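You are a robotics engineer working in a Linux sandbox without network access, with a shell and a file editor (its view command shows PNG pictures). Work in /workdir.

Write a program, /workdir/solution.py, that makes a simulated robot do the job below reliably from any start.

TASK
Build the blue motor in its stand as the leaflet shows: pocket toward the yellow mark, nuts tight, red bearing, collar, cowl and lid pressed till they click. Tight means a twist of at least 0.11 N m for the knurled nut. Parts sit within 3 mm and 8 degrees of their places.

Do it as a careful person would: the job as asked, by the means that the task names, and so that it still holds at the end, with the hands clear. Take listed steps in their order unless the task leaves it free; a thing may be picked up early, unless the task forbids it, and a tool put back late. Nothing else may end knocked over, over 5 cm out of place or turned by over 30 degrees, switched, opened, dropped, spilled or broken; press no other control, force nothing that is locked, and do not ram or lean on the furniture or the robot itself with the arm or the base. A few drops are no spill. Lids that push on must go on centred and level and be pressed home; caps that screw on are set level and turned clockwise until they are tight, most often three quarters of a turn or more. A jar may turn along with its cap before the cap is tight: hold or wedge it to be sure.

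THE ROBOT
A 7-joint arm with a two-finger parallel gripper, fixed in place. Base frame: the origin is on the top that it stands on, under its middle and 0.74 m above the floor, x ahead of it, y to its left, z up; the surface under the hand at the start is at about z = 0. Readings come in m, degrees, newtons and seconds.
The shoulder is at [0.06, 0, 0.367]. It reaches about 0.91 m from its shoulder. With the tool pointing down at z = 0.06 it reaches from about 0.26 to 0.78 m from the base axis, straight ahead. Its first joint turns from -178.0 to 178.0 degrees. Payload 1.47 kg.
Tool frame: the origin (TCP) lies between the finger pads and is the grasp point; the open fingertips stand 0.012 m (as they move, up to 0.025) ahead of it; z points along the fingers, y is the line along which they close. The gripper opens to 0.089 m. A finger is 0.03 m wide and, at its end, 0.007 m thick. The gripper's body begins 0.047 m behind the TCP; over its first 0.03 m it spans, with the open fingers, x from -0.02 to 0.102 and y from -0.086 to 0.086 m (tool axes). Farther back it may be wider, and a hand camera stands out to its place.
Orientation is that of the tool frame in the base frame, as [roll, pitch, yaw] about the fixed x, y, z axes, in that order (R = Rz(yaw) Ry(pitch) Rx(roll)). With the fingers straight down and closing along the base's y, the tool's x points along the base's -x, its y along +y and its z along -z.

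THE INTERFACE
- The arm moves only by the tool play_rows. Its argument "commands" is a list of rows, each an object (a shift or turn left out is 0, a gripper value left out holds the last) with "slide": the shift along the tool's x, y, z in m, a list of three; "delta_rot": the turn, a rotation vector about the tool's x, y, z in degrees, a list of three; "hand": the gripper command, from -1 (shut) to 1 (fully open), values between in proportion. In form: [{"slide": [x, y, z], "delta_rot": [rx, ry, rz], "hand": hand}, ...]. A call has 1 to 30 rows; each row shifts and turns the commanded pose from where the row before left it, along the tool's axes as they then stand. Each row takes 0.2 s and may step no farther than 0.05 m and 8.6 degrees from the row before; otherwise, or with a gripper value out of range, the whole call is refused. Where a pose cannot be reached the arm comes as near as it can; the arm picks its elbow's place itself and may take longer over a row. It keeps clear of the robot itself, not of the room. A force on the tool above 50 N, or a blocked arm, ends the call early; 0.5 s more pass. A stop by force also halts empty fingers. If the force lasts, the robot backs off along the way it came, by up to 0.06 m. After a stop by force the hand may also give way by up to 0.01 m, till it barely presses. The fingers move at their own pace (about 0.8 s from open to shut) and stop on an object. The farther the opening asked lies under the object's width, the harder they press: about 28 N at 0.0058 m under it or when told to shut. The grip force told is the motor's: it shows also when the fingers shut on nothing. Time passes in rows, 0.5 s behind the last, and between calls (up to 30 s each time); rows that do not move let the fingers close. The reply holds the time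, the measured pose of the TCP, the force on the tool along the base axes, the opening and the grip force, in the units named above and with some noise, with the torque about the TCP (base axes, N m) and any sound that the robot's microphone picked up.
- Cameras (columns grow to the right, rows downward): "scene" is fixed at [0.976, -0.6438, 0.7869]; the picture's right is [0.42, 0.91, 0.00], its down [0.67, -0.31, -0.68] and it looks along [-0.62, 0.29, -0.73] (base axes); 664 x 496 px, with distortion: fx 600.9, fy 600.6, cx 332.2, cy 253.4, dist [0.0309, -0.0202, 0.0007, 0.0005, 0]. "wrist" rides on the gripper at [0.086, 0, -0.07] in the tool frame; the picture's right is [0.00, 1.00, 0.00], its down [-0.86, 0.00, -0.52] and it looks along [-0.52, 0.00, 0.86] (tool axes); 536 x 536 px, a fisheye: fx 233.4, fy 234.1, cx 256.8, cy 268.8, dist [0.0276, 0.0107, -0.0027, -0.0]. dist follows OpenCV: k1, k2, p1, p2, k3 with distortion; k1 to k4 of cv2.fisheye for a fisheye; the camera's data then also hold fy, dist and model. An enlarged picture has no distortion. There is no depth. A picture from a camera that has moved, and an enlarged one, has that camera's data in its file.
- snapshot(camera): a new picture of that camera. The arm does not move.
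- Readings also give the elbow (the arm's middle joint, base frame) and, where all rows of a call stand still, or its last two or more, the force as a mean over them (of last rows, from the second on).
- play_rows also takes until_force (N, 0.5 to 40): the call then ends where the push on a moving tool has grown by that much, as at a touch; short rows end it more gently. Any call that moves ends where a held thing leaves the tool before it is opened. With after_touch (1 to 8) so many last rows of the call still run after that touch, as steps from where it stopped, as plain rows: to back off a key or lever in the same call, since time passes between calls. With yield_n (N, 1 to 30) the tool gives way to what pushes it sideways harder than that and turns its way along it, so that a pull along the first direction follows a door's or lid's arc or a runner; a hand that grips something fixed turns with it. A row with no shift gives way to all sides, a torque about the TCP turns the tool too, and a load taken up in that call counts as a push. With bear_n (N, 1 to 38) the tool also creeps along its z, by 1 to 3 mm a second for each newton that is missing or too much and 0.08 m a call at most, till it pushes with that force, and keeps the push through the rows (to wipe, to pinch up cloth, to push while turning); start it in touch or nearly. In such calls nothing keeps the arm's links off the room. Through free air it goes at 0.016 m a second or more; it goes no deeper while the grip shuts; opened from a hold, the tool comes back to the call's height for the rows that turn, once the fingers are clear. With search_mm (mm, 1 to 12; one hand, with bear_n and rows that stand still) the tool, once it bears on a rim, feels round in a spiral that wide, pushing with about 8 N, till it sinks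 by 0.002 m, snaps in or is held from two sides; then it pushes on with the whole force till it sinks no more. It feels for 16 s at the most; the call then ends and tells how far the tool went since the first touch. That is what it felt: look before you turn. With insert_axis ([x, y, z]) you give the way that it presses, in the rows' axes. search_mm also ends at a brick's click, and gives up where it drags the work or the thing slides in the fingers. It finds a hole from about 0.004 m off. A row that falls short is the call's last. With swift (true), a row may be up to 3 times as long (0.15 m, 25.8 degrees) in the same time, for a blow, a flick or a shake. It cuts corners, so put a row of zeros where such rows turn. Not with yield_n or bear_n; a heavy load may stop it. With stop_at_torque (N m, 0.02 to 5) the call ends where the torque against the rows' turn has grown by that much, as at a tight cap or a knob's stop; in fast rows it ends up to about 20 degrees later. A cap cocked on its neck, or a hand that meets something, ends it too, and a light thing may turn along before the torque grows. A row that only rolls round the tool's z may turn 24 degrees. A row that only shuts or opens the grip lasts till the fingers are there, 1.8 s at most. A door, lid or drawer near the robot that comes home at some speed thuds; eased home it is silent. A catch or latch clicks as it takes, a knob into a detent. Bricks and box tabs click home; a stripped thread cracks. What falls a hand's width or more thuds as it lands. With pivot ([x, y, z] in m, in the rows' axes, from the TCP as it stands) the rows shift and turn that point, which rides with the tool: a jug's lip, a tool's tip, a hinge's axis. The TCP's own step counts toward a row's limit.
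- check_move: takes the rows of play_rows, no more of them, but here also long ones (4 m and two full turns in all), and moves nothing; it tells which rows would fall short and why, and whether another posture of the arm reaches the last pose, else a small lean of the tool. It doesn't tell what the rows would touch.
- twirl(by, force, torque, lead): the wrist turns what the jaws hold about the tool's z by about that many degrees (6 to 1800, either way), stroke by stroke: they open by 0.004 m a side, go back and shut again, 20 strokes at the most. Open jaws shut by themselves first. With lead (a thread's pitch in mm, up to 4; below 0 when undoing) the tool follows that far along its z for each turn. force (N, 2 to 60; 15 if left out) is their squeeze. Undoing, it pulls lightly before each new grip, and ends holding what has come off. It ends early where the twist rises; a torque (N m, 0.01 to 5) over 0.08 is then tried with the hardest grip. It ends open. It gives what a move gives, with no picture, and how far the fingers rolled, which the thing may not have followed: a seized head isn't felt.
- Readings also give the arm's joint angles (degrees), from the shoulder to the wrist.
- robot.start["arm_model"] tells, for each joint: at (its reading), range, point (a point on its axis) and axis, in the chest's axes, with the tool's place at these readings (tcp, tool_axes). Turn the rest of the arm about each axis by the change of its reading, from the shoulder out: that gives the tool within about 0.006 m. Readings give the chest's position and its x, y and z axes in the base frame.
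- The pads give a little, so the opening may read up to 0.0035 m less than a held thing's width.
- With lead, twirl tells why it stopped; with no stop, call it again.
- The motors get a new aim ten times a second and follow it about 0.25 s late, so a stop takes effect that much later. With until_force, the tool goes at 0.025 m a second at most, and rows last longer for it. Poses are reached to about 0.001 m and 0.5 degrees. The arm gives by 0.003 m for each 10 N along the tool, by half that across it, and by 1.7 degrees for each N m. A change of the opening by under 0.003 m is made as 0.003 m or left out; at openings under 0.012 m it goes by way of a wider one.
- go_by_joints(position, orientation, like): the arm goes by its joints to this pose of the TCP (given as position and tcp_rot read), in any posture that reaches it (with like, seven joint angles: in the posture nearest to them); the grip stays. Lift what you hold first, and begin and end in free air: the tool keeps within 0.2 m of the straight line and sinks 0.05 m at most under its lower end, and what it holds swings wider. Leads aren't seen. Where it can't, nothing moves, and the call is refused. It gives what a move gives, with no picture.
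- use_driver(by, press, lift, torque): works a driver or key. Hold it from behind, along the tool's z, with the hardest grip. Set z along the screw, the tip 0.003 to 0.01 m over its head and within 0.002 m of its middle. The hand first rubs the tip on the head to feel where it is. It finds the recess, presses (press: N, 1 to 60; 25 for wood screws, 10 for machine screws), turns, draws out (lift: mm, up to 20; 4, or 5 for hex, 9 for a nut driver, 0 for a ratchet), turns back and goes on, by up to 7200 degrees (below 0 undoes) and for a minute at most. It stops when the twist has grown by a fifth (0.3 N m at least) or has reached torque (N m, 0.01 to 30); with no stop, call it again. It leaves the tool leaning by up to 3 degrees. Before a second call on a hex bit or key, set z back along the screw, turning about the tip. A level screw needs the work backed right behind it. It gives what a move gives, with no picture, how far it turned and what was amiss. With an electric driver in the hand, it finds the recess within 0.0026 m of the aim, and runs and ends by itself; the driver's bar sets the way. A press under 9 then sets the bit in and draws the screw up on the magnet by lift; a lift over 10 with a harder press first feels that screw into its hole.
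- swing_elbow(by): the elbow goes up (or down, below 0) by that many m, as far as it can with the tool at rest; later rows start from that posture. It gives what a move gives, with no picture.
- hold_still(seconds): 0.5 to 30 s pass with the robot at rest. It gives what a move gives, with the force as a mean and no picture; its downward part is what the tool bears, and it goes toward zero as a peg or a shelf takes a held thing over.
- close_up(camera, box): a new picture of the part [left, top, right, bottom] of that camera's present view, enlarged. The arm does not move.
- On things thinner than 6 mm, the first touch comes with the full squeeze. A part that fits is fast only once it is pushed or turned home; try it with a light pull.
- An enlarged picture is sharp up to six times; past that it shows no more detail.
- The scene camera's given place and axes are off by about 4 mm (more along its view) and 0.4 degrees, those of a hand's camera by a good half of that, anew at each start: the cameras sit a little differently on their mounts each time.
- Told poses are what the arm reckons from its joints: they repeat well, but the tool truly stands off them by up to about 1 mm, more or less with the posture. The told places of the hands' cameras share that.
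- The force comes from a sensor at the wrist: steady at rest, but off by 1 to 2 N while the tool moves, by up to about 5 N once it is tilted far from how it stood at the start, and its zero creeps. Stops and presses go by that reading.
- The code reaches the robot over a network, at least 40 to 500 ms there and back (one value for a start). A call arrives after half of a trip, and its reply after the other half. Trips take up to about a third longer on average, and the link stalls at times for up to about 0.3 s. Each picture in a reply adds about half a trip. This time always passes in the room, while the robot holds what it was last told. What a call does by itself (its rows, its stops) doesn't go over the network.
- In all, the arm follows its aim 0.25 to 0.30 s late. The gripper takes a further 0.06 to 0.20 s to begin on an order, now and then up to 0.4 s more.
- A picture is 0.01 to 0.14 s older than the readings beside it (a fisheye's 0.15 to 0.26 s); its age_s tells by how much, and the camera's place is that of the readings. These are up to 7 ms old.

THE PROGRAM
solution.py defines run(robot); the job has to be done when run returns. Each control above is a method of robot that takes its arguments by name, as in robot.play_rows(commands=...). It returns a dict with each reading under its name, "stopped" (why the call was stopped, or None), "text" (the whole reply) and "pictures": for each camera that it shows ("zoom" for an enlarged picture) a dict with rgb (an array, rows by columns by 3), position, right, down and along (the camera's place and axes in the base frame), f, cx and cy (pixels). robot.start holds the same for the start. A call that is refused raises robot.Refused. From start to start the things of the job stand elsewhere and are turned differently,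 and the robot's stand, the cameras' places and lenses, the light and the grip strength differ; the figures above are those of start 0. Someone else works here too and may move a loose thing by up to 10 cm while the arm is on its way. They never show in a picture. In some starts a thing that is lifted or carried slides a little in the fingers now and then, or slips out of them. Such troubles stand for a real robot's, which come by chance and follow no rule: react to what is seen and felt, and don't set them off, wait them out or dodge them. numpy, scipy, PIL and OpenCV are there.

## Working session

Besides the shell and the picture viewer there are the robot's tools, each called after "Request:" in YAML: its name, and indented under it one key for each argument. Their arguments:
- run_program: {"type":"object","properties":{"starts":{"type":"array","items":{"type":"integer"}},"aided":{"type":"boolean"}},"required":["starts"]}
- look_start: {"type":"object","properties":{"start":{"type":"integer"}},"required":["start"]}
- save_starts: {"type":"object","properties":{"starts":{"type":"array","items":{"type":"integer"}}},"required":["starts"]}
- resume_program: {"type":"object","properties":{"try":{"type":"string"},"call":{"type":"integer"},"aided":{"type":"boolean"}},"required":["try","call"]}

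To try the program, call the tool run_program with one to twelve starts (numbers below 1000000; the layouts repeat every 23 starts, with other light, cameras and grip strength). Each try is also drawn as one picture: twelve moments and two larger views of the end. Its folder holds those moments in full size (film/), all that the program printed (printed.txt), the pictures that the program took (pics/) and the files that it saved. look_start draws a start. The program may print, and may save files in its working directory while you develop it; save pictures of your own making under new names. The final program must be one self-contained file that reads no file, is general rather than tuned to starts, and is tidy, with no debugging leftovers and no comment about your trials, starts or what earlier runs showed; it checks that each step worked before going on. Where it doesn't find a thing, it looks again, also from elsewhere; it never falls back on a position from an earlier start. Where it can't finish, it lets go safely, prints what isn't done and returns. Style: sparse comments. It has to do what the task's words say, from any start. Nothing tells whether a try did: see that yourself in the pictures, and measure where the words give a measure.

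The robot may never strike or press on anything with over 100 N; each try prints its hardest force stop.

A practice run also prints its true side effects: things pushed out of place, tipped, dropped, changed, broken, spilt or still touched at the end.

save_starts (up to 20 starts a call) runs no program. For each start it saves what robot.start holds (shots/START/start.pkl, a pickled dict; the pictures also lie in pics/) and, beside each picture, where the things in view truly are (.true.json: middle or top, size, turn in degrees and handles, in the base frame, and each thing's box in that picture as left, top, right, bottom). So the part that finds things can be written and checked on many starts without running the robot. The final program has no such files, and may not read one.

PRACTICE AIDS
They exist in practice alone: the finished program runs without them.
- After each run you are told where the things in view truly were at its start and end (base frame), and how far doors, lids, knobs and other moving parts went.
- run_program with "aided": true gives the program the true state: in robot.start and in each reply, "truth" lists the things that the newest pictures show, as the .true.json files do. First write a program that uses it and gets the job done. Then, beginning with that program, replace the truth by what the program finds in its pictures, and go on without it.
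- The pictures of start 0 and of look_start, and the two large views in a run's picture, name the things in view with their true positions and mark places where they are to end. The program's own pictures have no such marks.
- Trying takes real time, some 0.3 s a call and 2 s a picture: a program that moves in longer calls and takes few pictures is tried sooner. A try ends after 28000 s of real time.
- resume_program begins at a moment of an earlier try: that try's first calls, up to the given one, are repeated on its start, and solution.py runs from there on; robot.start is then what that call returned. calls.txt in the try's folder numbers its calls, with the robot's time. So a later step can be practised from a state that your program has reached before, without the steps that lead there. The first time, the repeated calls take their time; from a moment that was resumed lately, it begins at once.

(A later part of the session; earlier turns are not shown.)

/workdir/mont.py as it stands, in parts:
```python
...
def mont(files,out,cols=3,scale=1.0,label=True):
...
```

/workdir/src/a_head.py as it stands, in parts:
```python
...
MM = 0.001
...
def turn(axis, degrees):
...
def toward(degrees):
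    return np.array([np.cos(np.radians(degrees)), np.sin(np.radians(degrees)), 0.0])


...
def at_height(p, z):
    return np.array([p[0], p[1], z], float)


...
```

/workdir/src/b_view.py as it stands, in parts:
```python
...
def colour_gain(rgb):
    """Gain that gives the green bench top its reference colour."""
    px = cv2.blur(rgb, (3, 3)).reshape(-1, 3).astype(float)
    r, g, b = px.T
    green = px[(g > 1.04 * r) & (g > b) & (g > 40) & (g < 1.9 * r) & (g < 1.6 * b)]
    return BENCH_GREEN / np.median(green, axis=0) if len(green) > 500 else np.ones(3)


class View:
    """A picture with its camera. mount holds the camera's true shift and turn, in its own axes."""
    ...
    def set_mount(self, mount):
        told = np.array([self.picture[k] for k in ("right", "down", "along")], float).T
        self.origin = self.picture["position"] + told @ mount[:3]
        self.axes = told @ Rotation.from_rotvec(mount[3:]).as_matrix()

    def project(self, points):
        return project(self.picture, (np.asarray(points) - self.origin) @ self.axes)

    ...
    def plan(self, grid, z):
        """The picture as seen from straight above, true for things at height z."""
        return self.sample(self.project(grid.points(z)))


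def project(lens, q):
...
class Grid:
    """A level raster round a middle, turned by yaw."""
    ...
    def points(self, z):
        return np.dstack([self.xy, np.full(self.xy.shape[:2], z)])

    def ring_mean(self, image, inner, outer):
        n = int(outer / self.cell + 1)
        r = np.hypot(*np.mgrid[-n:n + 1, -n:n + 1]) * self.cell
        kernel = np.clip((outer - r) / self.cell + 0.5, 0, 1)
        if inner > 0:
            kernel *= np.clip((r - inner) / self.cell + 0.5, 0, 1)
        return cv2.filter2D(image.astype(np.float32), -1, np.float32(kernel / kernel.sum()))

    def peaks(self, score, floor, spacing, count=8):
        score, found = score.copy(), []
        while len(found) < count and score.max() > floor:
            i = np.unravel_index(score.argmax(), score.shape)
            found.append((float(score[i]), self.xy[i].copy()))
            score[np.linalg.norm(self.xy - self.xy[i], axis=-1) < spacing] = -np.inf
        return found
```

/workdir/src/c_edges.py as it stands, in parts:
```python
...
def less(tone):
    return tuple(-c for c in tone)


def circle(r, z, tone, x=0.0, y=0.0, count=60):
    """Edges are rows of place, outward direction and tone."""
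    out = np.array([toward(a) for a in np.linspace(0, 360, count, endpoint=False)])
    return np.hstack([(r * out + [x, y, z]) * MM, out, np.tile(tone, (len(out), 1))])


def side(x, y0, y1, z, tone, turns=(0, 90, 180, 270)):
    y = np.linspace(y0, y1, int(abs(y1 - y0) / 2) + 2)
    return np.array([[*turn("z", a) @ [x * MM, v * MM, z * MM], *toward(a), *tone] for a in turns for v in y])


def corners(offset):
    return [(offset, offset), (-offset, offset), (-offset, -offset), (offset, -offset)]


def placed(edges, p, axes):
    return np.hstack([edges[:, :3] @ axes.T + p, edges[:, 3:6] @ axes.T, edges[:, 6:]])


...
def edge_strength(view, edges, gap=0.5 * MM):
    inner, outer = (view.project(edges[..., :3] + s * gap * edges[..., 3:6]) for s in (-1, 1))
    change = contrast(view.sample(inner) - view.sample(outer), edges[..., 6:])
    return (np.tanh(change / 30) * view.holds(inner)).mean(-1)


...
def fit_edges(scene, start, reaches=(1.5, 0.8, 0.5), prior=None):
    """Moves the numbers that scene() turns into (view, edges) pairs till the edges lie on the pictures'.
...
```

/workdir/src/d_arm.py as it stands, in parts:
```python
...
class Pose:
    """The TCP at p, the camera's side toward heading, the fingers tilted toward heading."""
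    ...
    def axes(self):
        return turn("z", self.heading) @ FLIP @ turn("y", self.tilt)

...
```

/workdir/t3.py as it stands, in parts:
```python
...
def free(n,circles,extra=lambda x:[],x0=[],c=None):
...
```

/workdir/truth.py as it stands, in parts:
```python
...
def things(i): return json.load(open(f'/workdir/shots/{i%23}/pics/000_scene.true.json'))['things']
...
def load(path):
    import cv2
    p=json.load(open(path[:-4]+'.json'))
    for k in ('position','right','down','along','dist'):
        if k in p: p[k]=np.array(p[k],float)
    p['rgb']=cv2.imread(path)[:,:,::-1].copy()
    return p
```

```bash
cd /workdir && cat src/d_arm.py src/gather.py && cat dev.py truth.py t2.py t3.py kin0.py
```

```text
SHOULDER = np.array([0.06, 0.0, 0.367])
JAW_SPAN = 0.0888
FLIP = np.diag([1.0, -1.0, -1.0])


def azimuth(p):
    return bearing(np.asarray(p)[:2] - SHOULDER[:2])


def tip_reach(opening):
    """How far the fingertips stand ahead of the TCP: they swing on 55 mm links."""
    return np.sqrt(0.055 ** 2 - (opening / 2 - 0.009) ** 2) - 0.030


@dataclass
class Pose:
    """The TCP at p, the camera's side toward heading, the fingers tilted toward heading."""
    p: np.ndarray
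    heading: float
    tilt: float = 0.0

    @property
    def axes(self):
        return turn("z", self.heading) @ FLIP @ turn("y", self.tilt)

    @property
    def roll(self):
        """About the angle of the last joint."""
        return wrap(self.heading - azimuth(self.p))

    def shifted(self, by):
        return Pose(self.p + by, self.heading, self.tilt)

    def at(self, z):
        return Pose(at_height(self.p, z), self.heading, self.tilt)

    def way_to(self, goal, step=0.04):
        """Poses on the way to goal; long ways bend round the base, and the last joint never passes its end."""
        length = np.linalg.norm(goal.p - self.p)
        swing = azimuth(goal.p) - azimuth(self.p)
        spin = swing + goal.roll - self.roll
        n = int(max(length * 1.1 / step, np.hypot(spin, goal.tilt - self.tilt) / 8)) + 1
        poses = []
        for t in np.arange(1, n + 1) / n:
            p = self.p + t * (goal.p - self.p)
            if abs(swing) > 15:
                r = (1 - t) * apart(self.p, SHOULDER) + t * apart(goal.p, SHOULDER)
                p = at_height(SHOULDER + r * toward(azimuth(self.p) + t * swing), p[2])
            poses.append(Pose(p, self.heading + t * spin, self.tilt + t * (goal.tilt - self.tilt)))
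        return poses


class Arm:
    def __init__(self, robot):
        self.robot = robot
        self.note(robot.start, lost_aim=True)

    def note(self, reply, lost_aim=False):
        self.reply = reply
        self.p = np.array(reply["position"])
        self.axes = Rotation.from_euler("xyz", reply["tcp_rot"], degrees=True).as_matrix()
        self.opening = reply["grip_width"]
        if lost_aim or reply["stopped"]:
            self.aim = (self.p, self.axes)
        return reply

    @property
    def pose(self):
        heading = bearing(self.axes[:, 1]) + 90
        return Pose(self.p, heading, np.degrees(np.arctan2(self.axes[2, 0], -self.axes[2, 2])))

    def follow(self, poses, opening=None, **options):
        for first in range(0, len(poses), 28):
            rows = []
            for pose in poses[first:first + 28]:
                p, axes = self.aim
                rows.append({"slide": (axes.T @ (pose.p - p)).tolist(),
                             "delta_rot": Rotation.from_matrix(axes.T @ pose.axes).as_rotvec(degrees=True).tolist()})
                self.aim = (pose.p, pose.axes)
            if opening is not None:
                rows[0]["hand"] = 2 * opening / JAW_SPAN - 1
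            if self.note(self.robot.play_rows(commands=rows, **options))["stopped"]:
                return False
        return True

    def move(self, *goals, step=0.04, **options):
        poses = [self.pose]
        for goal in goals:
            poses += poses[-1].way_to(goal, step)
        return self.follow(poses[1:], **options)

    def rest(self, seconds=0.5):
        return self.note(self.robot.hold_still(seconds=seconds))

    def elbow_out(self):
        return float(np.cross(toward(azimuth(self.p)), np.array(self.reply["elbow"]) - SHOULDER)[2])

    def raise_elbow(self):
        if abs(self.elbow_out()) > 0.05:
            self.note(self.robot.swing_elbow(by=0.2), lost_aim=True)
CAM=np.array([0.0874,0,-0.0708]); CAX=np.array([[0,1.,0],[-0.8555,0,-0.5179],[-0.5179,0,0.8555]]).T
def run(robot):
    a=Arm(robot); lens=robot.start['pictures']['wrist']
    log=[]
    def zoom(P,rad,tag):
        q=(P-a.p-a.axes@CAM)@(a.axes@CAX)
        u,v=project(lens,q); h=max(44.7,233*rad/np.linalg.norm(q))
        u,v=np.clip([u,v],h,535-h)
        r=robot.close_up(camera='wrist',box=[u-h,v-h,u+h,v+h])
        log.append((tag,P.tolist(),a.p.tolist(),a.axes.tolist(),r['pictures']['zoom']))
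        return r['pictures']['zoom']
    best=[]
    G=Grid([0.45,0],0.5,0.75,0.002)
    for c in ('scene','wrist'):
        p=robot.start['pictures'][c];g=colour_gain(p['rgb']);v=View(p,g)
        r,gg,b=np.moveaxis(v.plan(G,0.04)+1,-1,0)
        wood=(r>1.13*gg)&(r<1.7*gg)&(gg>1.2*b)&(gg<2.1*b)&(r>90)
        best+=G.peaks(G.ring_mean(wood,0.015,0.038)-G.ring_mean(wood,0.062,0.075)-0.5*G.ring_mean(wood,0,0.008),0.2,0.07,3)
    S=at_height(max(best,key=lambda x:x[0])[1],0.04); az=azimuth(S)
    e0=a.elbow_out(); a.raise_elbow(); print('elbow',e0,a.elbow_out(),a.reply['joint angles'])
    def go(*ps):
        ok=a.move(*ps); e=a.elbow_out()
        if not ok or abs(e)>0.05 or np.linalg.norm(a.p-ps[-1].p)>0.003: print('go',ps[-1],ok,e,a.reply['joint angles'],a.reply['stopped'],a.p)
        a.raise_elbow(); a.rest()
    top=at_height(S-0.087*toward(az),0.36)
    go(a.pose.at(0.36),Pose(top,az+np.clip(a.pose.roll,-120,120)),Pose(top,az))
    sn=robot.snapshot(camera='wrist')['pictures']['wrist']; log.append(('snap',S.tolist(),a.p.tolist(),a.axes.tolist(),sn))
    g=colour_gain(sn['rgb'])
    v=View(zoom(S,0.14,'top'),g); G=Grid(S,0.09,0.09,0.001)
    r,gg,b=np.moveaxis(v.plan(G,0.04)+1,-1,0)
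    wood=(r>1.13*gg)&(r<1.7*gg)&(gg>1.2*b)&(gg<2.1*b)&(r>90)
    S=at_height(G.peaks(G.ring_mean(wood,0.015,0.038)-G.ring_mean(wood,0.062,0.075)-0.5*G.ring_mean(wood,0,0.008),0.2,0.07,1)[0][1],0.04)
    r,gg,b=np.moveaxis(v.plan(G,0.004)+1,-1,0)
    yel=(gg>0.8*r)&(gg>1.7*b)&(r>130)
    d=(G.xy-S[:2])
    def sc(t):
        e=toward(t)[:2];n=np.array([-e[1],e[0]])
        return yel[(abs(d@e-0.055)<0.008)&(abs(d@n)<0.025)].mean()
    yaw=max(range(-180,180,3),key=sc)+90
    print('stand',S,yaw)
    X,Y=toward(yaw),toward(yaw+90)
    for dx in (-0.27,0.0,0.27):
        c=at_height(S+dx*X,0); h=azimuth(c); rr=np.clip(apart(c,SHOULDER)-0.06,0.24,0.68)
        go(Pose(at_height(SHOULDER+rr*toward(h),0.36),h))
        for dy in (-0.11,0.11): zoom(c+dy*Y,0.2,'survey')
    for dh,off,z in ((-100,0.087,0.17),(-100,0.0,0.17),(0,0.087,0.17),(0,0.0,0.17),(100,0.087,0.17),(100,0.0,0.17)):
        go(Pose(at_height(S-off*toward(az+dh),z),az+dh)); zoom(S-[0,0,0.02],0.085,'cal')
    for t in sorted(robot.start['truth'],key=lambda t:azimuth(t['centre'])):
        c=at_height(t['centre'],t['foot_top_z'][1]*0.7); h=azimuth(c); rr=np.clip(apart(c,SHOULDER)-0.07,0.24,0.69)
        go(Pose(at_height(SHOULDER+rr*toward(h),0.165),h)); zoom(c,max(t['size'])*0.75,t['name'])
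    import pickle; pickle.dump((S,yaw,g,log),open('gather.pkl','wb'))
import glob,pickle,sys
for f in ('a_head','b_view','c_edges'): exec(open(f'/workdir/src/{f}.py').read())
from truth import *
from mont import mont
np.set_printoptions(precision=3,suppress=True,linewidth=150)
def draw(view,edges,s=1):
    im=np.clip(view.rgb,0,255).astype(np.uint8)[:,:,::-1].copy()
    if s!=1: im=cv2.resize(im,None,fx=s,fy=s,interpolation=cv2.INTER_CUBIC)
    for u,v in view.project(edges[:,:3]): cv2.circle(im,(int(((u+.5)*s-.5)*16),int(((v+.5)*s-.5)*16)),12,(255,0,255),-1,cv2.LINE_AA,4)
    return im
def grid_img(view,o,ex,ey,x0,x1,y0,y1,s,grid=5,gamma=0.8):
    xs=np.arange(x0,x1,s);ys=np.arange(y0,y1,s)
    X,Y=np.meshgrid(xs,ys)
    im=view.sample(view.project(o+(X[...,None]*np.array(ex)+Y[...,None]*np.array(ey))/1000))[:,:,::-1]
    im=(255*np.clip(im/255.,0,1)**gamma).astype(np.uint8).copy()
    if grid:
        ov=im.copy()
        for x in range(int(np.ceil(x0/grid))*grid,int(x1),grid):
            c=int(round((x-x0)/s)); cv2.line(ov,(c,0),(c,len(ys)),(0,0,255),1)
        for y in range(int(np.ceil(y0/grid))*grid,int(y1),grid):
            c=int(round((y-y0)/s)); cv2.line(ov,(0,c),(len(xs),c),(0,0,255),1)
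        im=cv2.addWeighted(im,0.75,ov,0.25,0)
        for x in range(int(np.ceil(x0/grid/2))*grid*2,int(x1),grid*2): cv2.putText(im,str(x),(int((x-x0)/s)-8,10),0,0.35,(255,255,0),1)
        for y in range(int(np.ceil(y0/grid/2))*grid*2,int(y1),grid*2): cv2.putText(im,str(-y),(0,int((y-y0)/s)+3),0,0.35,(255,255,0),1)
    return im
import pickle,json,numpy as np
def start(i): return pickle.load(open(f'/workdir/shots/{i}/start.pkl','rb'))
def things(i): return json.load(open(f'/workdir/shots/{i%23}/pics/000_scene.true.json'))['things']
SH={'drive end shield':'drive','blue motor stator':'stator','cage rotor':'rotor','bearing spacer':'spacer','green sealed bearing':'green','fan end shield':'shield','cooling fan':'fan','little yellow capacitor':'cap','red sealed bearing':'red','knurled nut':'nut','fan collar':'collar','blue fan cowl':'cowl','pocket lid':'lid'}
def load(path):
    import cv2
    p=json.load(open(path[:-4]+'.json'))
    for k in ('position','right','down','along','dist'):
        if k in p: p[k]=np.array(p[k],float)
    p['rgb']=cv2.imread(path)[:,:,::-1].copy()
    return p
from dev import *
def stand(g):
    zt,rh,hb,zb,rb,hp,zp,ht=g
    return np.vstack([circle(rh,zt,DARK),side(ht,-14,14,zt,WARM),side(hp,-45,45,zp,BLUE)]+[circle(rb,zb,LIGHT,*c,24) for c in corners(hb)])
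g0=[40,11.9,56,8,5.2,65,4,39.5]
for d in sorted(glob.glob('runs/011_*')):
    S,yaw,g,log=pickle.load(open(d+'/gather.pkl','rb'))
    V=[View(l[4],g) for l in log if l[0]=='cal']
    E=stand(g0)
    xs=[]
    for v in V:
        c=[(x,y) for x in np.arange(-8,8.1,1) for y in np.arange(-8,8.1,1)]
        sc=edge_strength(v,np.array([placed(E,at_height(S,0)+[x*MM,y*MM,0],turn('z',yaw)) for x,y in c]),1*MM)
        x0=np.r_[S[:2]*1000+c[sc.argmax()],yaw]
        x,q=fit_edges(lambda x:[(v,placed(E,at_height(x*MM,0),turn('z',x[2])))],x0,(2.5,1.5,0.8)); xs.append(x); print(x,round(q,2),sc.max().round(2))
    def scene(x):
        E=placed(stand(x[9:]) if len(x)>9 else stand(g0),at_height(x*MM,0),turn('z',x[2]))
        for v in V: v.set_mount(np.r_[x[3:6]*MM,np.radians(x[6:9])])
        return [(v,E) for v in V]
    x,q=fit_edges(scene,np.r_[np.mean(xs,0),np.zeros(6)],(4,3,2,1,0.5)); print(x,q)
    x,q=fit_edges(scene,np.r_[x,g0],(1,0.5),prior=np.r_[np.zeros(14),0,100,0]); print(x,q)
    mont([draw(*a) for a in scene(x)],'v/a.png',3)
    pickle.dump(np.r_[x[3:6]*MM,np.radians(x[6:9])],open(d+'/mount.pkl','wb'))
from dev import *
S,yaw,g,log=pickle.load(open('runs/011_start0/gather.pkl','rb')); M=pickle.load(open('runs/011_start0/mount.pkl','rb'))
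F=sorted(glob.glob('runs/006_start0/pics/*zoom.png'))
names='drive stator rotor spacer green shield fan cap red nut collar cowl lid'.split()
T={}
for t in things(0): T.setdefault(SH[t['name']],t)
V={n:[View(load(F[2*i+k]),g,M) for k in (0,1)] for i,n in enumerate(names)}
for l in log:
    if l[0] in SH and apart(l[1],T[SH[l[0]]]['centre'])<0.002: V[SH[l[0]]].append(View(l[4],g,M))
def free(n,circles,extra=lambda x:[],x0=[],c=None):
    t=T[n]; c=np.array(t['centre'])*1000 if c is None else c
    def scene(x):
        k=3+2*len(circles)
        E=np.vstack([circle(x[3+2*i],x[4+2*i],cc[2]) for i,cc in enumerate(circles)]+extra(x[k:]))
        return [(v,placed(E,at_height(x*MM,0),turn('z',x[2]))) for v in V[n]]
    s=np.r_[c[:2],t['yaw'],[q for cc in circles for q in cc[:2]],x0]
    pr=np.r_[0,0,1e-3,np.full(len(s)-3,100)]
    x,q=fit_edges(scene,s,(1.5,1.0),prior=pr)
    x,q=fit_edges(scene,x,(0.7,0.5,0.4),prior=pr*0.002)
    print(n,x[:2]-np.array(t['centre'][:2])*1000,round(x[2]-t['yaw'],2),x[3:].round(2),round(q,2))
    return x,[draw(*a) for a in scene(x)]
if __name__=='__main__':
    ims=[]
    for n,h in (('rotor',135),('cap',55),('cowl',55),('fan',30),('lid',30),('shield',40)):
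        v=V[n][1]; c=at_height(T[n]['centre'],0); e=toward(bearing(v.origin-c)+90); s=(h+15)/560
        ims.append(grid_img(v,c,e,-UP,-250*s,250*s,-h,15,s))
    mont(ims,'v/a.png',3)
    ims=[]
    for n,h,w in (('drive',11,45),('stator',50,55),('shield',8,48),('cowl',36,32),('red',8,16),('green',7,16),('spacer',7,12),('nut',14,12)):
        v=V[n][0 if n not in('shield','green','spacer') else 2]; t=T[n]; c=at_height(t['centre'],h*MM)
        ims.append(grid_img(v,c,toward(t['yaw']),toward(t['yaw']-90),-w,w,-w,w,w/235))
    mont(ims,'v/b.png',4)
from truth import *
from scipy.spatial.transform import Rotation as Rot
m=start(0)['arm_model']
def fk(q,m=m):
    R=np.eye(3);t=np.zeros(3);pts=[];axs=[]
    for i in range(7):
        a=np.array(m['axis'][i]);a/=np.linalg.norm(a);p=np.array(m['point'][i])
        pts.append(R@p+t);axs.append(R@a)
        Ri=Rot.from_rotvec(a*np.radians(q[i]-m['at'][i])).as_matrix()
        t=t+R@(p-Ri@p);R=R@Ri
    return R@np.array(m['tcp'])+t,R@np.array(m['tool_axes']).T,np.array(pts),np.array(axs)
if __name__=='__main__':
    np.set_printoptions(precision=4,suppress=True)
    for i in (0,5):
        for x in fk(np.zeros(7),start(i)['arm_model']): print(x)
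```

View /workdir/start0/pics/000_scene.png

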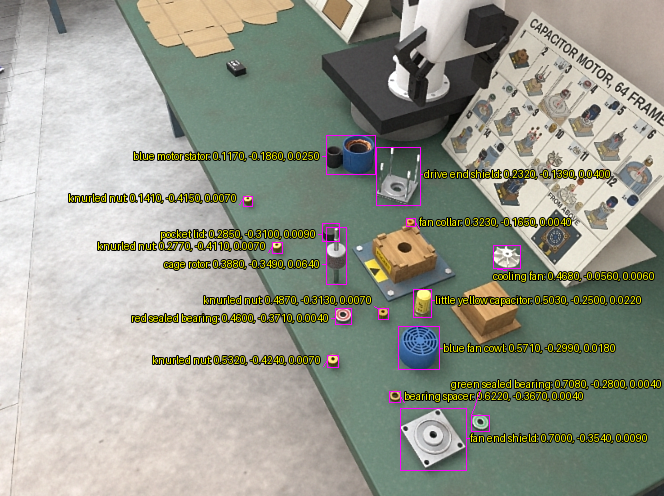

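```bash
cd /workdir && ls v | head -50 && ls runs && cat mont.py && python3 -c "
from truth import *
for t in things(16): print(t)
"
```

```text
a.png
b.png
sc0.png
sc1.png
sc2.png
sc3.png
003_start5
004_start0
005_start16
006_start0
007_start0
008_start14
009_start0
011_start0
011_start42
011_start6
import sys,cv2,numpy as np
def mont(files,out,cols=3,scale=1.0,label=True):
    ims=[cv2.imread(f) if isinstance(f,str) else f for f in files]
    if scale!=1: ims=[cv2.resize(i,None,fx=scale,fy=scale,interpolation=cv2.INTER_AREA if scale<1 else cv2.INTER_CUBIC) for i in ims]
    H=max(i.shape[0] for i in ims);W=max(i.shape[1] for i in ims)
    rows=(len(ims)+cols-1)//cols
    o=np.zeros((rows*H,cols*W,3),np.uint8)
    for k,i in enumerate(ims):
        o[k//cols*H:k//cols*H+i.shape[0],k%cols*W:k%cols*W+i.shape[1]]=i
        if label and isinstance(files[k],str): cv2.putText(o,files[k].split('/')[-1][:-4],(k%cols*W+3,k//cols*H+14),0,0.5,(0,255,255),1)
    cv2.imwrite(out,o)
if __name__=='__main__':
    mont(sys.argv[4:],sys.argv[1],int(sys.argv[2]),float(sys.argv[3]))
{'name': 'drive end shield', 'centre': [0.272, -0.028, 0.04], 'size': [0.064, 0.064, 0.079], 'yaw': -84.0, 'tilt': 0, 'foot_top_z': [0.0, 0.079], 'box': [318, 199, 360, 253]}
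{'name': 'blue motor stator', 'centre': [0.118, -0.222, 0.025], 'size': [0.062, 0.095, 0.05], 'yaw': -173.0, 'tilt': 0, 'foot_top_z': [0.0, 0.05], 'box': [194, 224, 238, 262]}
{'name': 'cage rotor', 'centre': [0.592, 0.019, 0.064], 'size': [0.033, 0.033, 0.128], 'yaw': -143.0, 'tilt': 0, 'foot_top_z': [0.0, 0.128], 'box': [479, 249, 502, 307]}
{'name': 'bearing spacer', 'centre': [0.376, -0.14, 0.004], 'size': [0.015, 0.015, 0.007], 'yaw': -94.0, 'tilt': 0, 'foot_top_z': [0.0, 0.007], 'box': [333, 285, 341, 292]}
{'name': 'green sealed bearing', 'centre': [0.509, 0.035, 0.004], 'size': [0.022, 0.022, 0.007], 'yaw': 16.0, 'tilt': 0, 'foot_top_z': [0.0, 0.007], 'box': [445, 273, 457, 283]}
{'name': 'fan end shield', 'centre': [0.584, -0.224, 0.009], 'size': [0.064, 0.064, 0.017], 'yaw': -65.0, 'tilt': 0, 'foot_top_z': [0.0, 0.017], 'box': [369, 355, 420, 401]}
{'name': 'cooling fan', 'centre': [0.385, -0.014, 0.006], 'size': [0.045, 0.045, 0.012], 'yaw': 167.0, 'tilt': 0, 'foot_top_z': [0.0, 0.012], 'box': [373, 251, 396, 269]}
{'name': 'little yellow capacitor', 'centre': [0.527, -0.063, 0.022], 'size': [0.022, 0.022, 0.044], 'yaw': 73.0, 'tilt': 0, 'foot_top_z': [0.0, 0.044], 'box': [420, 289, 437, 315]}
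{'name': 'red sealed bearing', 'centre': [0.322, -0.177, 0.004], 'size': [0.026, 0.026, 0.008], 'yaw': 131.0, 'tilt': 0, 'foot_top_z': [0.0, 0.008], 'box': [296, 278, 310, 291]}
{'name': 'knurled nut', 'centre': [0.299, -0.228, 0.007], 'size': [0.016, 0.016, 0.014], 'yaw': -62.0, 'tilt': 0, 'foot_top_z': [0.0, 0.014], 'box': [269, 285, 279, 295]}
{'name': 'knurled nut', 'centre': [0.324, -0.284, 0.007], 'size': [0.016, 0.016, 0.014], 'yaw': -35.0, 'tilt': 0, 'foot_top_z': [0.0, 0.014], 'box': [255, 307, 264, 317]}
{'name': 'knurled nut', 'centre': [0.479, -0.252, 0.007], 'size': [0.016, 0.016, 0.014], 'yaw': -70.0, 'tilt': 0, 'foot_top_z': [0.0, 0.014], 'box': [329, 344, 339, 356]}
{'name': 'knurled nut', 'centre': [0.658, -0.179, 0.007], 'size': [0.016, 0.016, 0.014], 'yaw': 84.0, 'tilt': 0, 'foot_top_z': [0.0, 0.014], 'box': [446, 381, 457, 394]}
{'name': 'fan collar', 'centre': [0.375, -0.196, 0.004], 'size': [0.015, 0.015, 0.008], 'yaw': 49.0, 'tilt': 0, 'foot_top_z': [0.0, 0.008], 'box': [311, 299, 319, 307]}
{'name': 'blue fan cowl', 'centre': [0.7, -0.253, 0.018], 'size': [0.057, 0.057, 0.036], 'yaw': -134.0, 'tilt': 0, 'foot_top_z': [0.0, 0.036], 'box': [425, 407, 470, 458]}
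{'name': 'pocket lid', 'centre': [0.202, -0.189, 0.009], 'size': [0.03, 0.03, 0.018], 'yaw': 86.0, 'tilt': 0, 'foot_top_z': [0.0, 0.018], 'box': [249, 249, 265, 265]}
```

```bash
cd /workdir && F=$(ls runs/006_start0/pics/*zoom.png) && python3 mont.py v/p1.png 4 0.75 $(echo "$F" | head -12) && python3 mont.py v/p2.png 5 0.6 $(echo "$F" | tail -14)
```

```text
(no output)
```

View /workdir/v/p1.png

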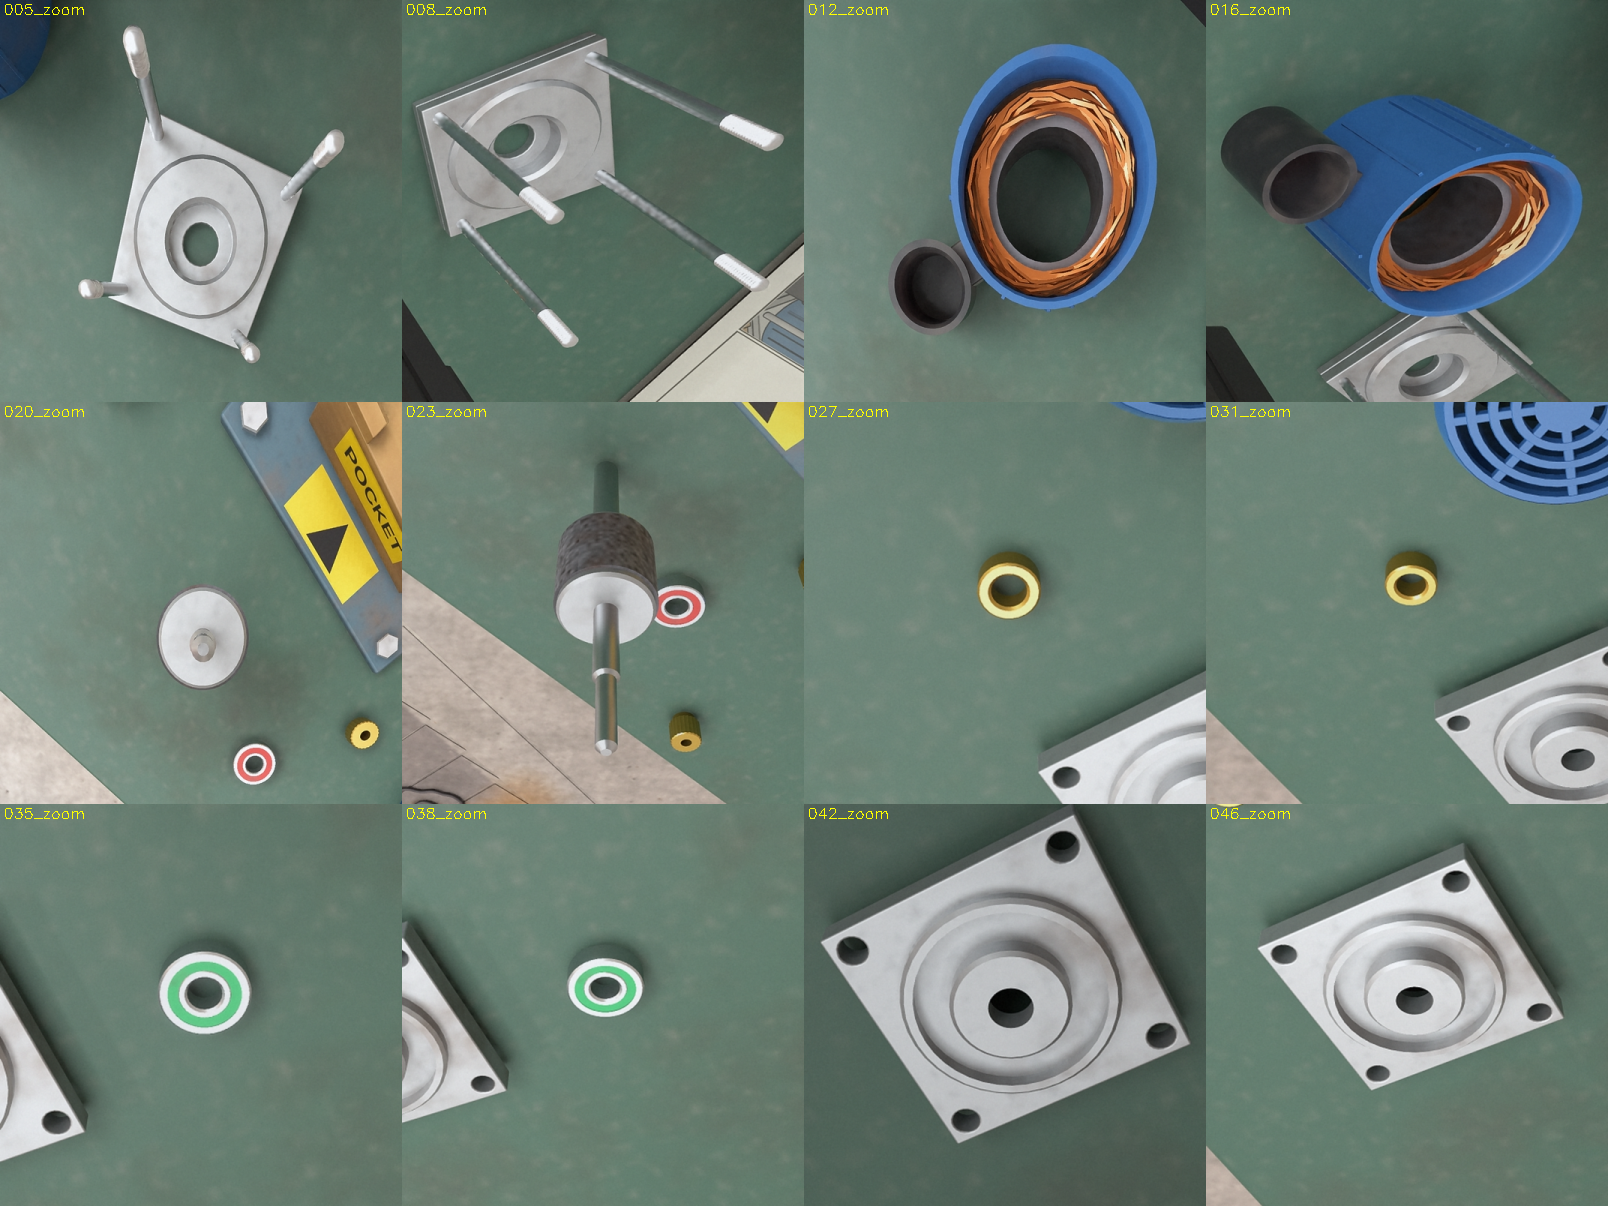

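View /workdir/v/p2.png

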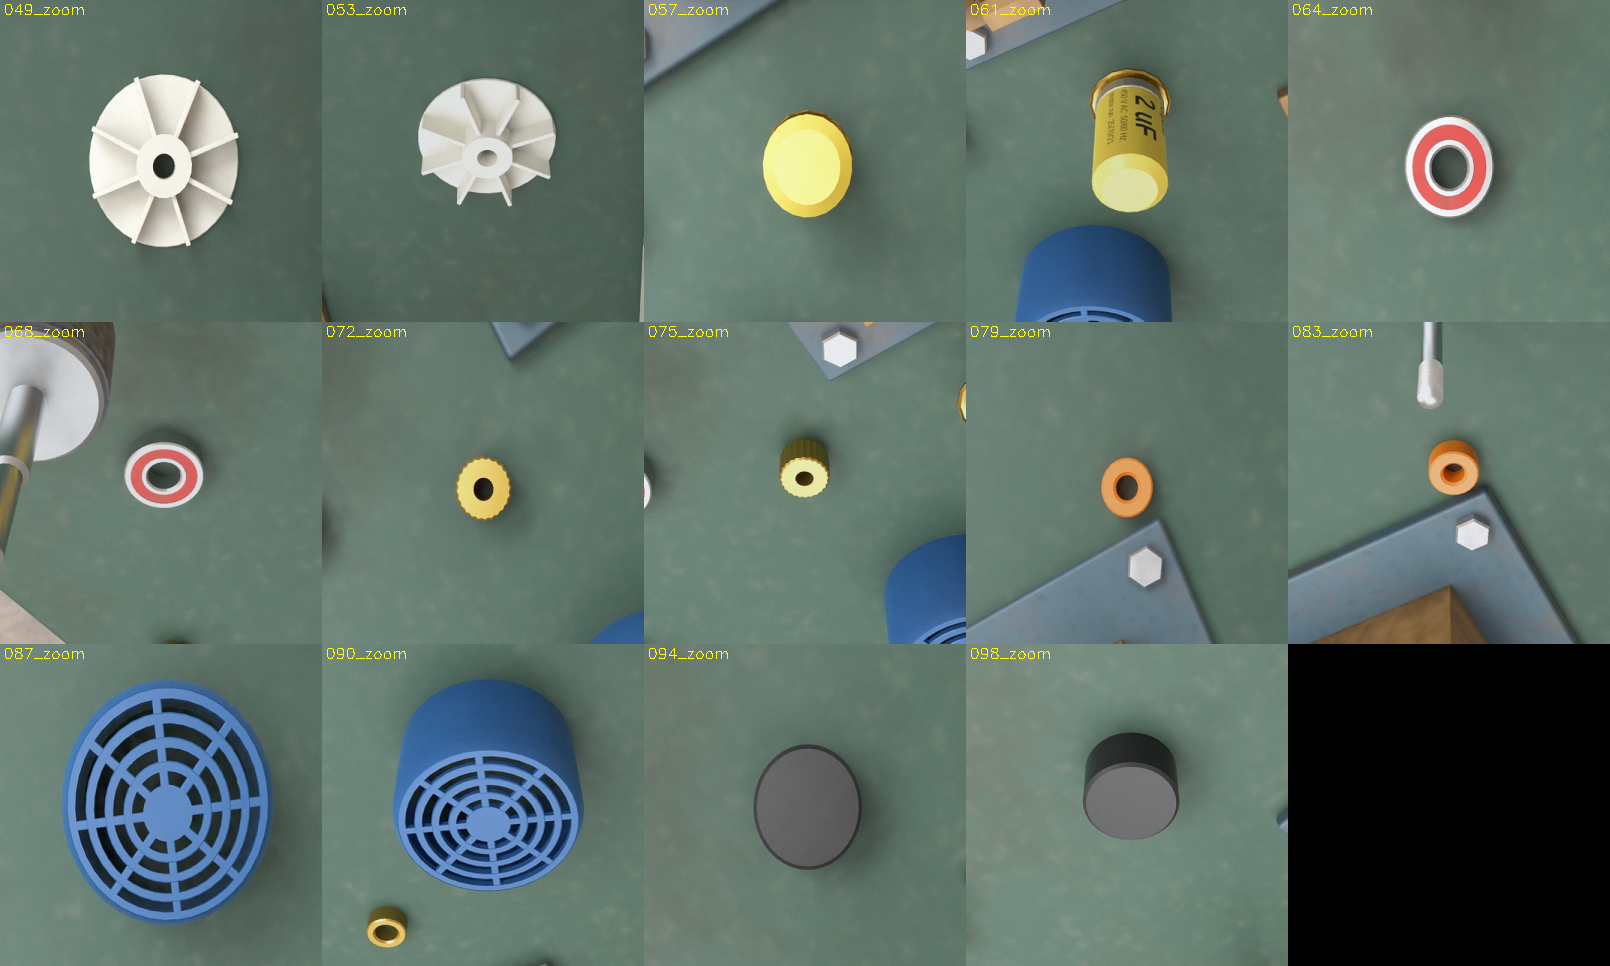

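```bash
cd /workdir && cat > t4.py <<'EOF'
from t3 import *
ims=[]
def f(n,c,**k):
    x,i=free(n,c,**k); ims.extend(i[:3] if len(i)>2 else i+[i[0]*0])
f('red',[(10.6,8,RED),(7.1,8,less(RED)),(5.3,8,DARK),(12.7,8,LIGHT)])
f('green',[(8.7,7,GREEN),(6.0,7,less(GREEN)),(4.3,7,DARK),(10.7,7,LIGHT)])
f('spacer',[(7,7,YELLOW),(4.8,7,DARK)])
f('nut',[(7.6,14,YELLOW),(2.8,14,DARK)])
f('collar',[(7.3,8,WARM),(3.2,8,DARK)])
f('fan',[(3.2,12,DARK),(8,12,LIGHT),(22.5,1.5,LIGHT)])
mont(ims,'v/a.png',6,0.5)
ims=[]
f('lid',[(14.2,18,LIGHT)])
f('cowl',[(6.3,36,LIGHT),(25.5,36,LIGHT)])
f('cap',[(8,44,LIGHT),(11,42,YELLOW)])
f('shield',[(5.3,17,DARK),(13.7,17,LIGHT)],extra=lambda x:[circle(x[1],x[2],DARK,*c,30) for c in corners(x[0])]+[side(x[3],-28,28,x[2],LIGHT)],x0=[26.7,3.6,8,32])
f('drive',[(7.5,3,DARK),(15,11,ANY),(26.7,11,ANY)],extra=lambda x:[side(x[0],-22,22,x[1],LIGHT)],x0=[32,7])
f('rotor',[(15,77,LIGHT)])
mont(ims,'v/b.png',6,0.5)
EOF
python3 t4.py
```

```text
red [-0.803  0.054] -6.98 [10.63  7.92  7.14  8.05  5.22  7.89 12.45  7.89] 0.79
green [-1.544 -0.152] 11.33 [ 8.8   6.51  6.07  6.38  4.17  5.79 10.59  6.48] 0.97
spacer [-2.008  0.431] 15.17 [7.  7.  4.8 7. ] 0.68
nut [-1.475 -0.042] -9.23 [ 7.48 12.67  2.84 12.76] 0.92
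collar [-1.519  0.631] -6.09 [7.3 8.  3.2 8. ] 0.81
fan [-1.03   0.651] -13.5 [ 3.2  11.12  8.   11.12 22.5   0.43] 0.94
lid [-1.334  0.708] 9.6 [14.18 17.83] 0.71
cowl [-1.452  0.808] -0.9 [ 6.3 36.  25.5 36. ] 0.37
cap [-1.471  0.212] 15.73 [ 7.99 43.19 11.01 40.12] 0.94
shield [-1.5    0.187] 0.19 [ 5.12 16.84 12.96 16.79 26.45  3.55 10.16 31.7 ] 0.99
drive [-1.745  0.146] -0.34 [ 7.6   2.45 14.72 10.88 25.93 10.82 31.85  7.44] 0.94
rotor [-1.438  0.029] -0.01 [15. 77.] 0.56
```

```bash
cd /workdir && cat > src/e_parts.py <<'EOF'
@dataclass(eq=False)
class Kind:
    """A part's drawing: it is gripped across width with the fingertips tips above its foot."""
    name: str
    radius: float
    height: float
    width: float
    tips: float
    edges: np.ndarray
    period: float = 0.0

    def __post_init__(self):
        self.radius, self.height, self.width, self.tips = np.array([self.radius, self.height, self.width, self.tips]) * MM
        self.edges = np.vstack(self.edges)


ROD = 26.5
POCKET = 49.0
DRIVE = Kind("drive end shield", 45, 79, 64, 1.5,
             [circle(7.6, 2.5, DARK), circle(14.7, 11, ANY), side(31.85, -20, 20, 7.4, LIGHT)], period=90)
RED_BEARING = Kind("red bearing", 13, 8, 26, 3.5,
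                   [circle(10.63, 8, RED), circle(7.14, 8, less(RED)), circle(5.22, 8, DARK)])
STATOR = Kind("stator", 31, 50, 61, 33,
              [circle(30.2, 50, BLUE), circle(17, 42, DARK), circle(12, 30, DARK, y=-POCKET)], period=360)
ROTOR = Kind("rotor", 16.5, 128, 8, 88, [circle(15, 77, LIGHT)])
SPACER = Kind("spacer", 7.5, 7, 15, 3, [circle(7, 7, YELLOW), circle(4.8, 7, DARK)])
GREEN_BEARING = Kind("green bearing", 11, 7, 22, 2,
                     [circle(8.8, 7, GREEN), circle(6.07, 7, less(GREEN)), circle(4.17, 7, DARK)])
SHIELD = Kind("fan end shield", 45, 17, 64, 4,
              [circle(5.12, 17, DARK), side(31.7, -28, 28, 10.2, LIGHT),
               *(circle(3.55, 10.2, DARK, *c, 30) for c in corners(ROD))], period=90)
NUT = Kind("knurled nut", 8, 14, 16, 8, [circle(7.5, 13.5, YELLOW), circle(2.84, 13.5, DARK)])
FAN = Kind("fan", 22.5, 12, 45, 1, [circle(3.2, 12, DARK), circle(22.5, 1.2, LIGHT)])
COLLAR = Kind("collar", 7.5, 8, 15, 2, [circle(7.3, 8, WARM), circle(3.2, 8, DARK)])
COWL = Kind("cowl", 28.5, 36, 57, 20, [circle(6.3, 36, LIGHT), circle(25.5, 36, LIGHT)])
CAPACITOR = Kind("capacitor", 11, 44, 22, 32, [circle(8, 44, LIGHT), circle(11, 41, YELLOW)])
LID = Kind("lid", 15, 18, 30, 7, [circle(14.2, 18, LIGHT)])
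KINDS = (DRIVE, RED_BEARING, STATOR, ROTOR, SPACER, GREEN_BEARING, SHIELD, NUT, FAN, COLLAR, COWL, CAPACITOR, LID)

STAND_EDGES = np.vstack([circle(12, 39, DARK), side(39.85, -14, 14, 39, WARM), side(65.7, -45, 45, 4, BLUE),
                         *(circle(5, 8.9, LIGHT, *c, 24) for c in corners(56))])


@dataclass(eq=False)
class Part:
    """A part with the middle of its foot at p."""
    kind: Kind
    p: np.ndarray
    yaw: float = 0.0


def best_place(view, edges, p, yaws, span, cell):
    """The place and turn near p at which the edges stand out most."""
    shifts = Grid(p, span, span, cell).points(p[2]).reshape(-1, 1, 3)
    best = (-np.inf, p, yaws[0])
    for yaw in yaws:
        trial = np.repeat(placed(edges[::2], 0, turn("z", yaw))[None], len(shifts), 0)
        trial[..., :3] += shifts
        strength = edge_strength(view, trial, 0.7 * cell)
        if strength.max() > best[0]:
            best = (strength.max(), shifts[strength.argmax(), 0], yaw)
    return best[1:]


def fit_place(views, edges, p, yaw):
    """Place, turn and quality of a drawing in these views; one view leaves the height as given."""
    def scene(x):
        return [(view, placed(edges, x[:3] * MM, turn("z", x[3]))) for view in views]

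    x, quality = fit_edges(scene, np.r_[p / MM, yaw], prior=np.array([0, 0, 0.3 if len(views) > 1 else 100, 0.05]))
    return x[:3] * MM, x[3], quality
EOF
cat > src/f_eye.py <<'EOF'
class Eye:
    """The wrist camera."""

    def __init__(self, arm):
        self.arm = arm
        self.lens = arm.robot.start["pictures"]["wrist"]
        self.place = arm.axes.T @ (self.lens["position"] - arm.p)
        self.axes = arm.axes.T @ np.array([self.lens[k] for k in ("right", "down", "along")]).T
        self.gain = colour_gain(self.lens["rgb"])
        self.mount = np.zeros(6)

    def wide(self):
        return View(self.arm.robot.snapshot(camera="wrist")["pictures"]["wrist"], self.gain, self.mount)

    def look(self, point, radius):
        arm = self.arm
        q = ((point - arm.p) @ arm.axes - self.place) @ self.axes
        size = self.lens["rgb"].shape[0]
        half = np.clip(1.1 * self.lens["f"] * radius / np.linalg.norm(q), size / 12, size / 3)
        u, v = np.clip(project(self.lens, q), half, size - 1 - half)
        reply = arm.robot.close_up(camera="wrist", box=[u - half, v - half, u + half, v + half])
        return View(reply["pictures"]["zoom"], self.gain, self.mount)

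    def above(self, point, heading, z):
        """The pose that has the camera straight over point."""
        return Pose(at_height(point - self.place[0] * toward(heading), z), heading)


def stand_candidates(view, grid):
    r, g, b = np.moveaxis(view.plan(grid, 0.04) + 1, -1, 0)
    wood = (r > 1.13 * g) & (r < 1.7 * g) & (g > 1.2 * b) & (g < 2.1 * b) & (r > 90)
    score = grid.ring_mean(wood, 0.015, 0.038) - grid.ring_mean(wood, 0.062, 0.075) - 0.5 * grid.ring_mean(wood, 0, 0.008)
    return grid.peaks(score, 0.2, 0.07, 3)


def mark_yaw(view, middle):
    """The turn of the stand, whose -y side bears the yellow mark, and how much of the mark shows."""
    def yellow(yaw):
        r, g, b = np.moveaxis(view.plan(Grid(middle - 0.055 * toward(yaw + 90), 0.025, 0.008, MM, yaw), 0.004), -1, 0)
        return ((g > 0.8 * r) & (g > 1.7 * b) & (r > 130)).mean()

    share, yaw = max((yellow(yaw), yaw) for yaw in range(-180, 180, 2))
    return yaw, share


def calibrate(views, middle, yaw):
    """The stand's place and turn, and the camera's mount, from views of the stand from several sides."""
    seen = [fit_place([view], STAND_EDGES, *best_place(view, STAND_EDGES, middle, yaw + np.array([-3, 0, 3]), 12 * MM, MM))
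            for view in views]

    def scene(x):
        for view in views:
            view.set_mount(np.r_[x[3:6] * MM, np.radians(x[6:9])])
        edges = placed(STAND_EDGES, at_height(x * MM, 0), turn("z", x[2]))
        return [(view, edges) for view in views]

    def misses(x):
        return np.concatenate([(view.project(edges[::5, :3]) - uv).ravel() for (view, edges), uv in zip(scene(x), spots)])

    spots = [view.project(placed(STAND_EDGES[::5], p, turn("z", a))[:, :3]) for view, (p, a, _) in zip(views, seen)]
    start = np.r_[middle[:2] / MM, yaw, np.zeros(6)]
    rough = least_squares(lambda x: np.r_[misses(x), 10 * x[3:6], 100 * x[6:9]], start, loss="soft_l1", f_scale=3).x
    x, quality = fit_edges(scene, rough, (2.5, 1.5, 0.8, 0.5))
    return at_height(x * MM, 0), x[2], np.r_[x[3:6] * MM, np.radians(x[6:9])], quality
EOF
cat > dev.py.new <<'EOF'
import glob,pickle,sys
for f in sorted(glob.glob('/workdir/src/[a-y]_*.py')): exec(compile(open(f).read(),f,'exec'))
EOF
tail -n +3 dev.py >> dev.py.new && mv dev.py.new dev.py && mv src/gather.py gather.py && cat > t5.py <<'EOF'
from dev import *
import time
for d in sorted(glob.glob('runs/011_*')):
    S,yaw,g,log=pickle.load(open(d+'/gather.pkl','rb'))
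    V=[View(l[4],g) for l in log if l[0]=='cal']
    t=time.time(); p,a,M,q=calibrate(V,at_height(S,0),yaw); print(p*1000,a,M[:3]*1000,np.degrees(M[3:]),q,time.time()-t)
    M0=pickle.load(open(d+'/mount.pkl','rb')); print(M0[:3]*1000,np.degrees(M0[3:]))
EOF
python3 t5.py
```

```text
[ 398.576 -224.838    0.   ] 0.007551697135882755 [-0.411  1.389 -0.728] [-0.168 -0.108  0.127] 0.8774509803921569 0.5977189540863037
[-0.423  1.284 -0.483] [-0.171 -0.108  0.133]
[512.028 336.108   0.   ] 44.852962589536574 [-0.657 -1.537 -1.749] [0.226 0.286 0.002] 0.8472222222222222 0.5087833404541016
[-0.645 -1.695 -1.634] [0.204 0.282 0.005]
[370.571 195.696   0.   ] 44.998997501792196 [-2.412 -3.175  3.366] [-0.065  0.097 -0.029] 0.8325163398692811 0.5289158821105957
[-2.439 -3.161  3.293] [-0.067  0.104 -0.026]
```

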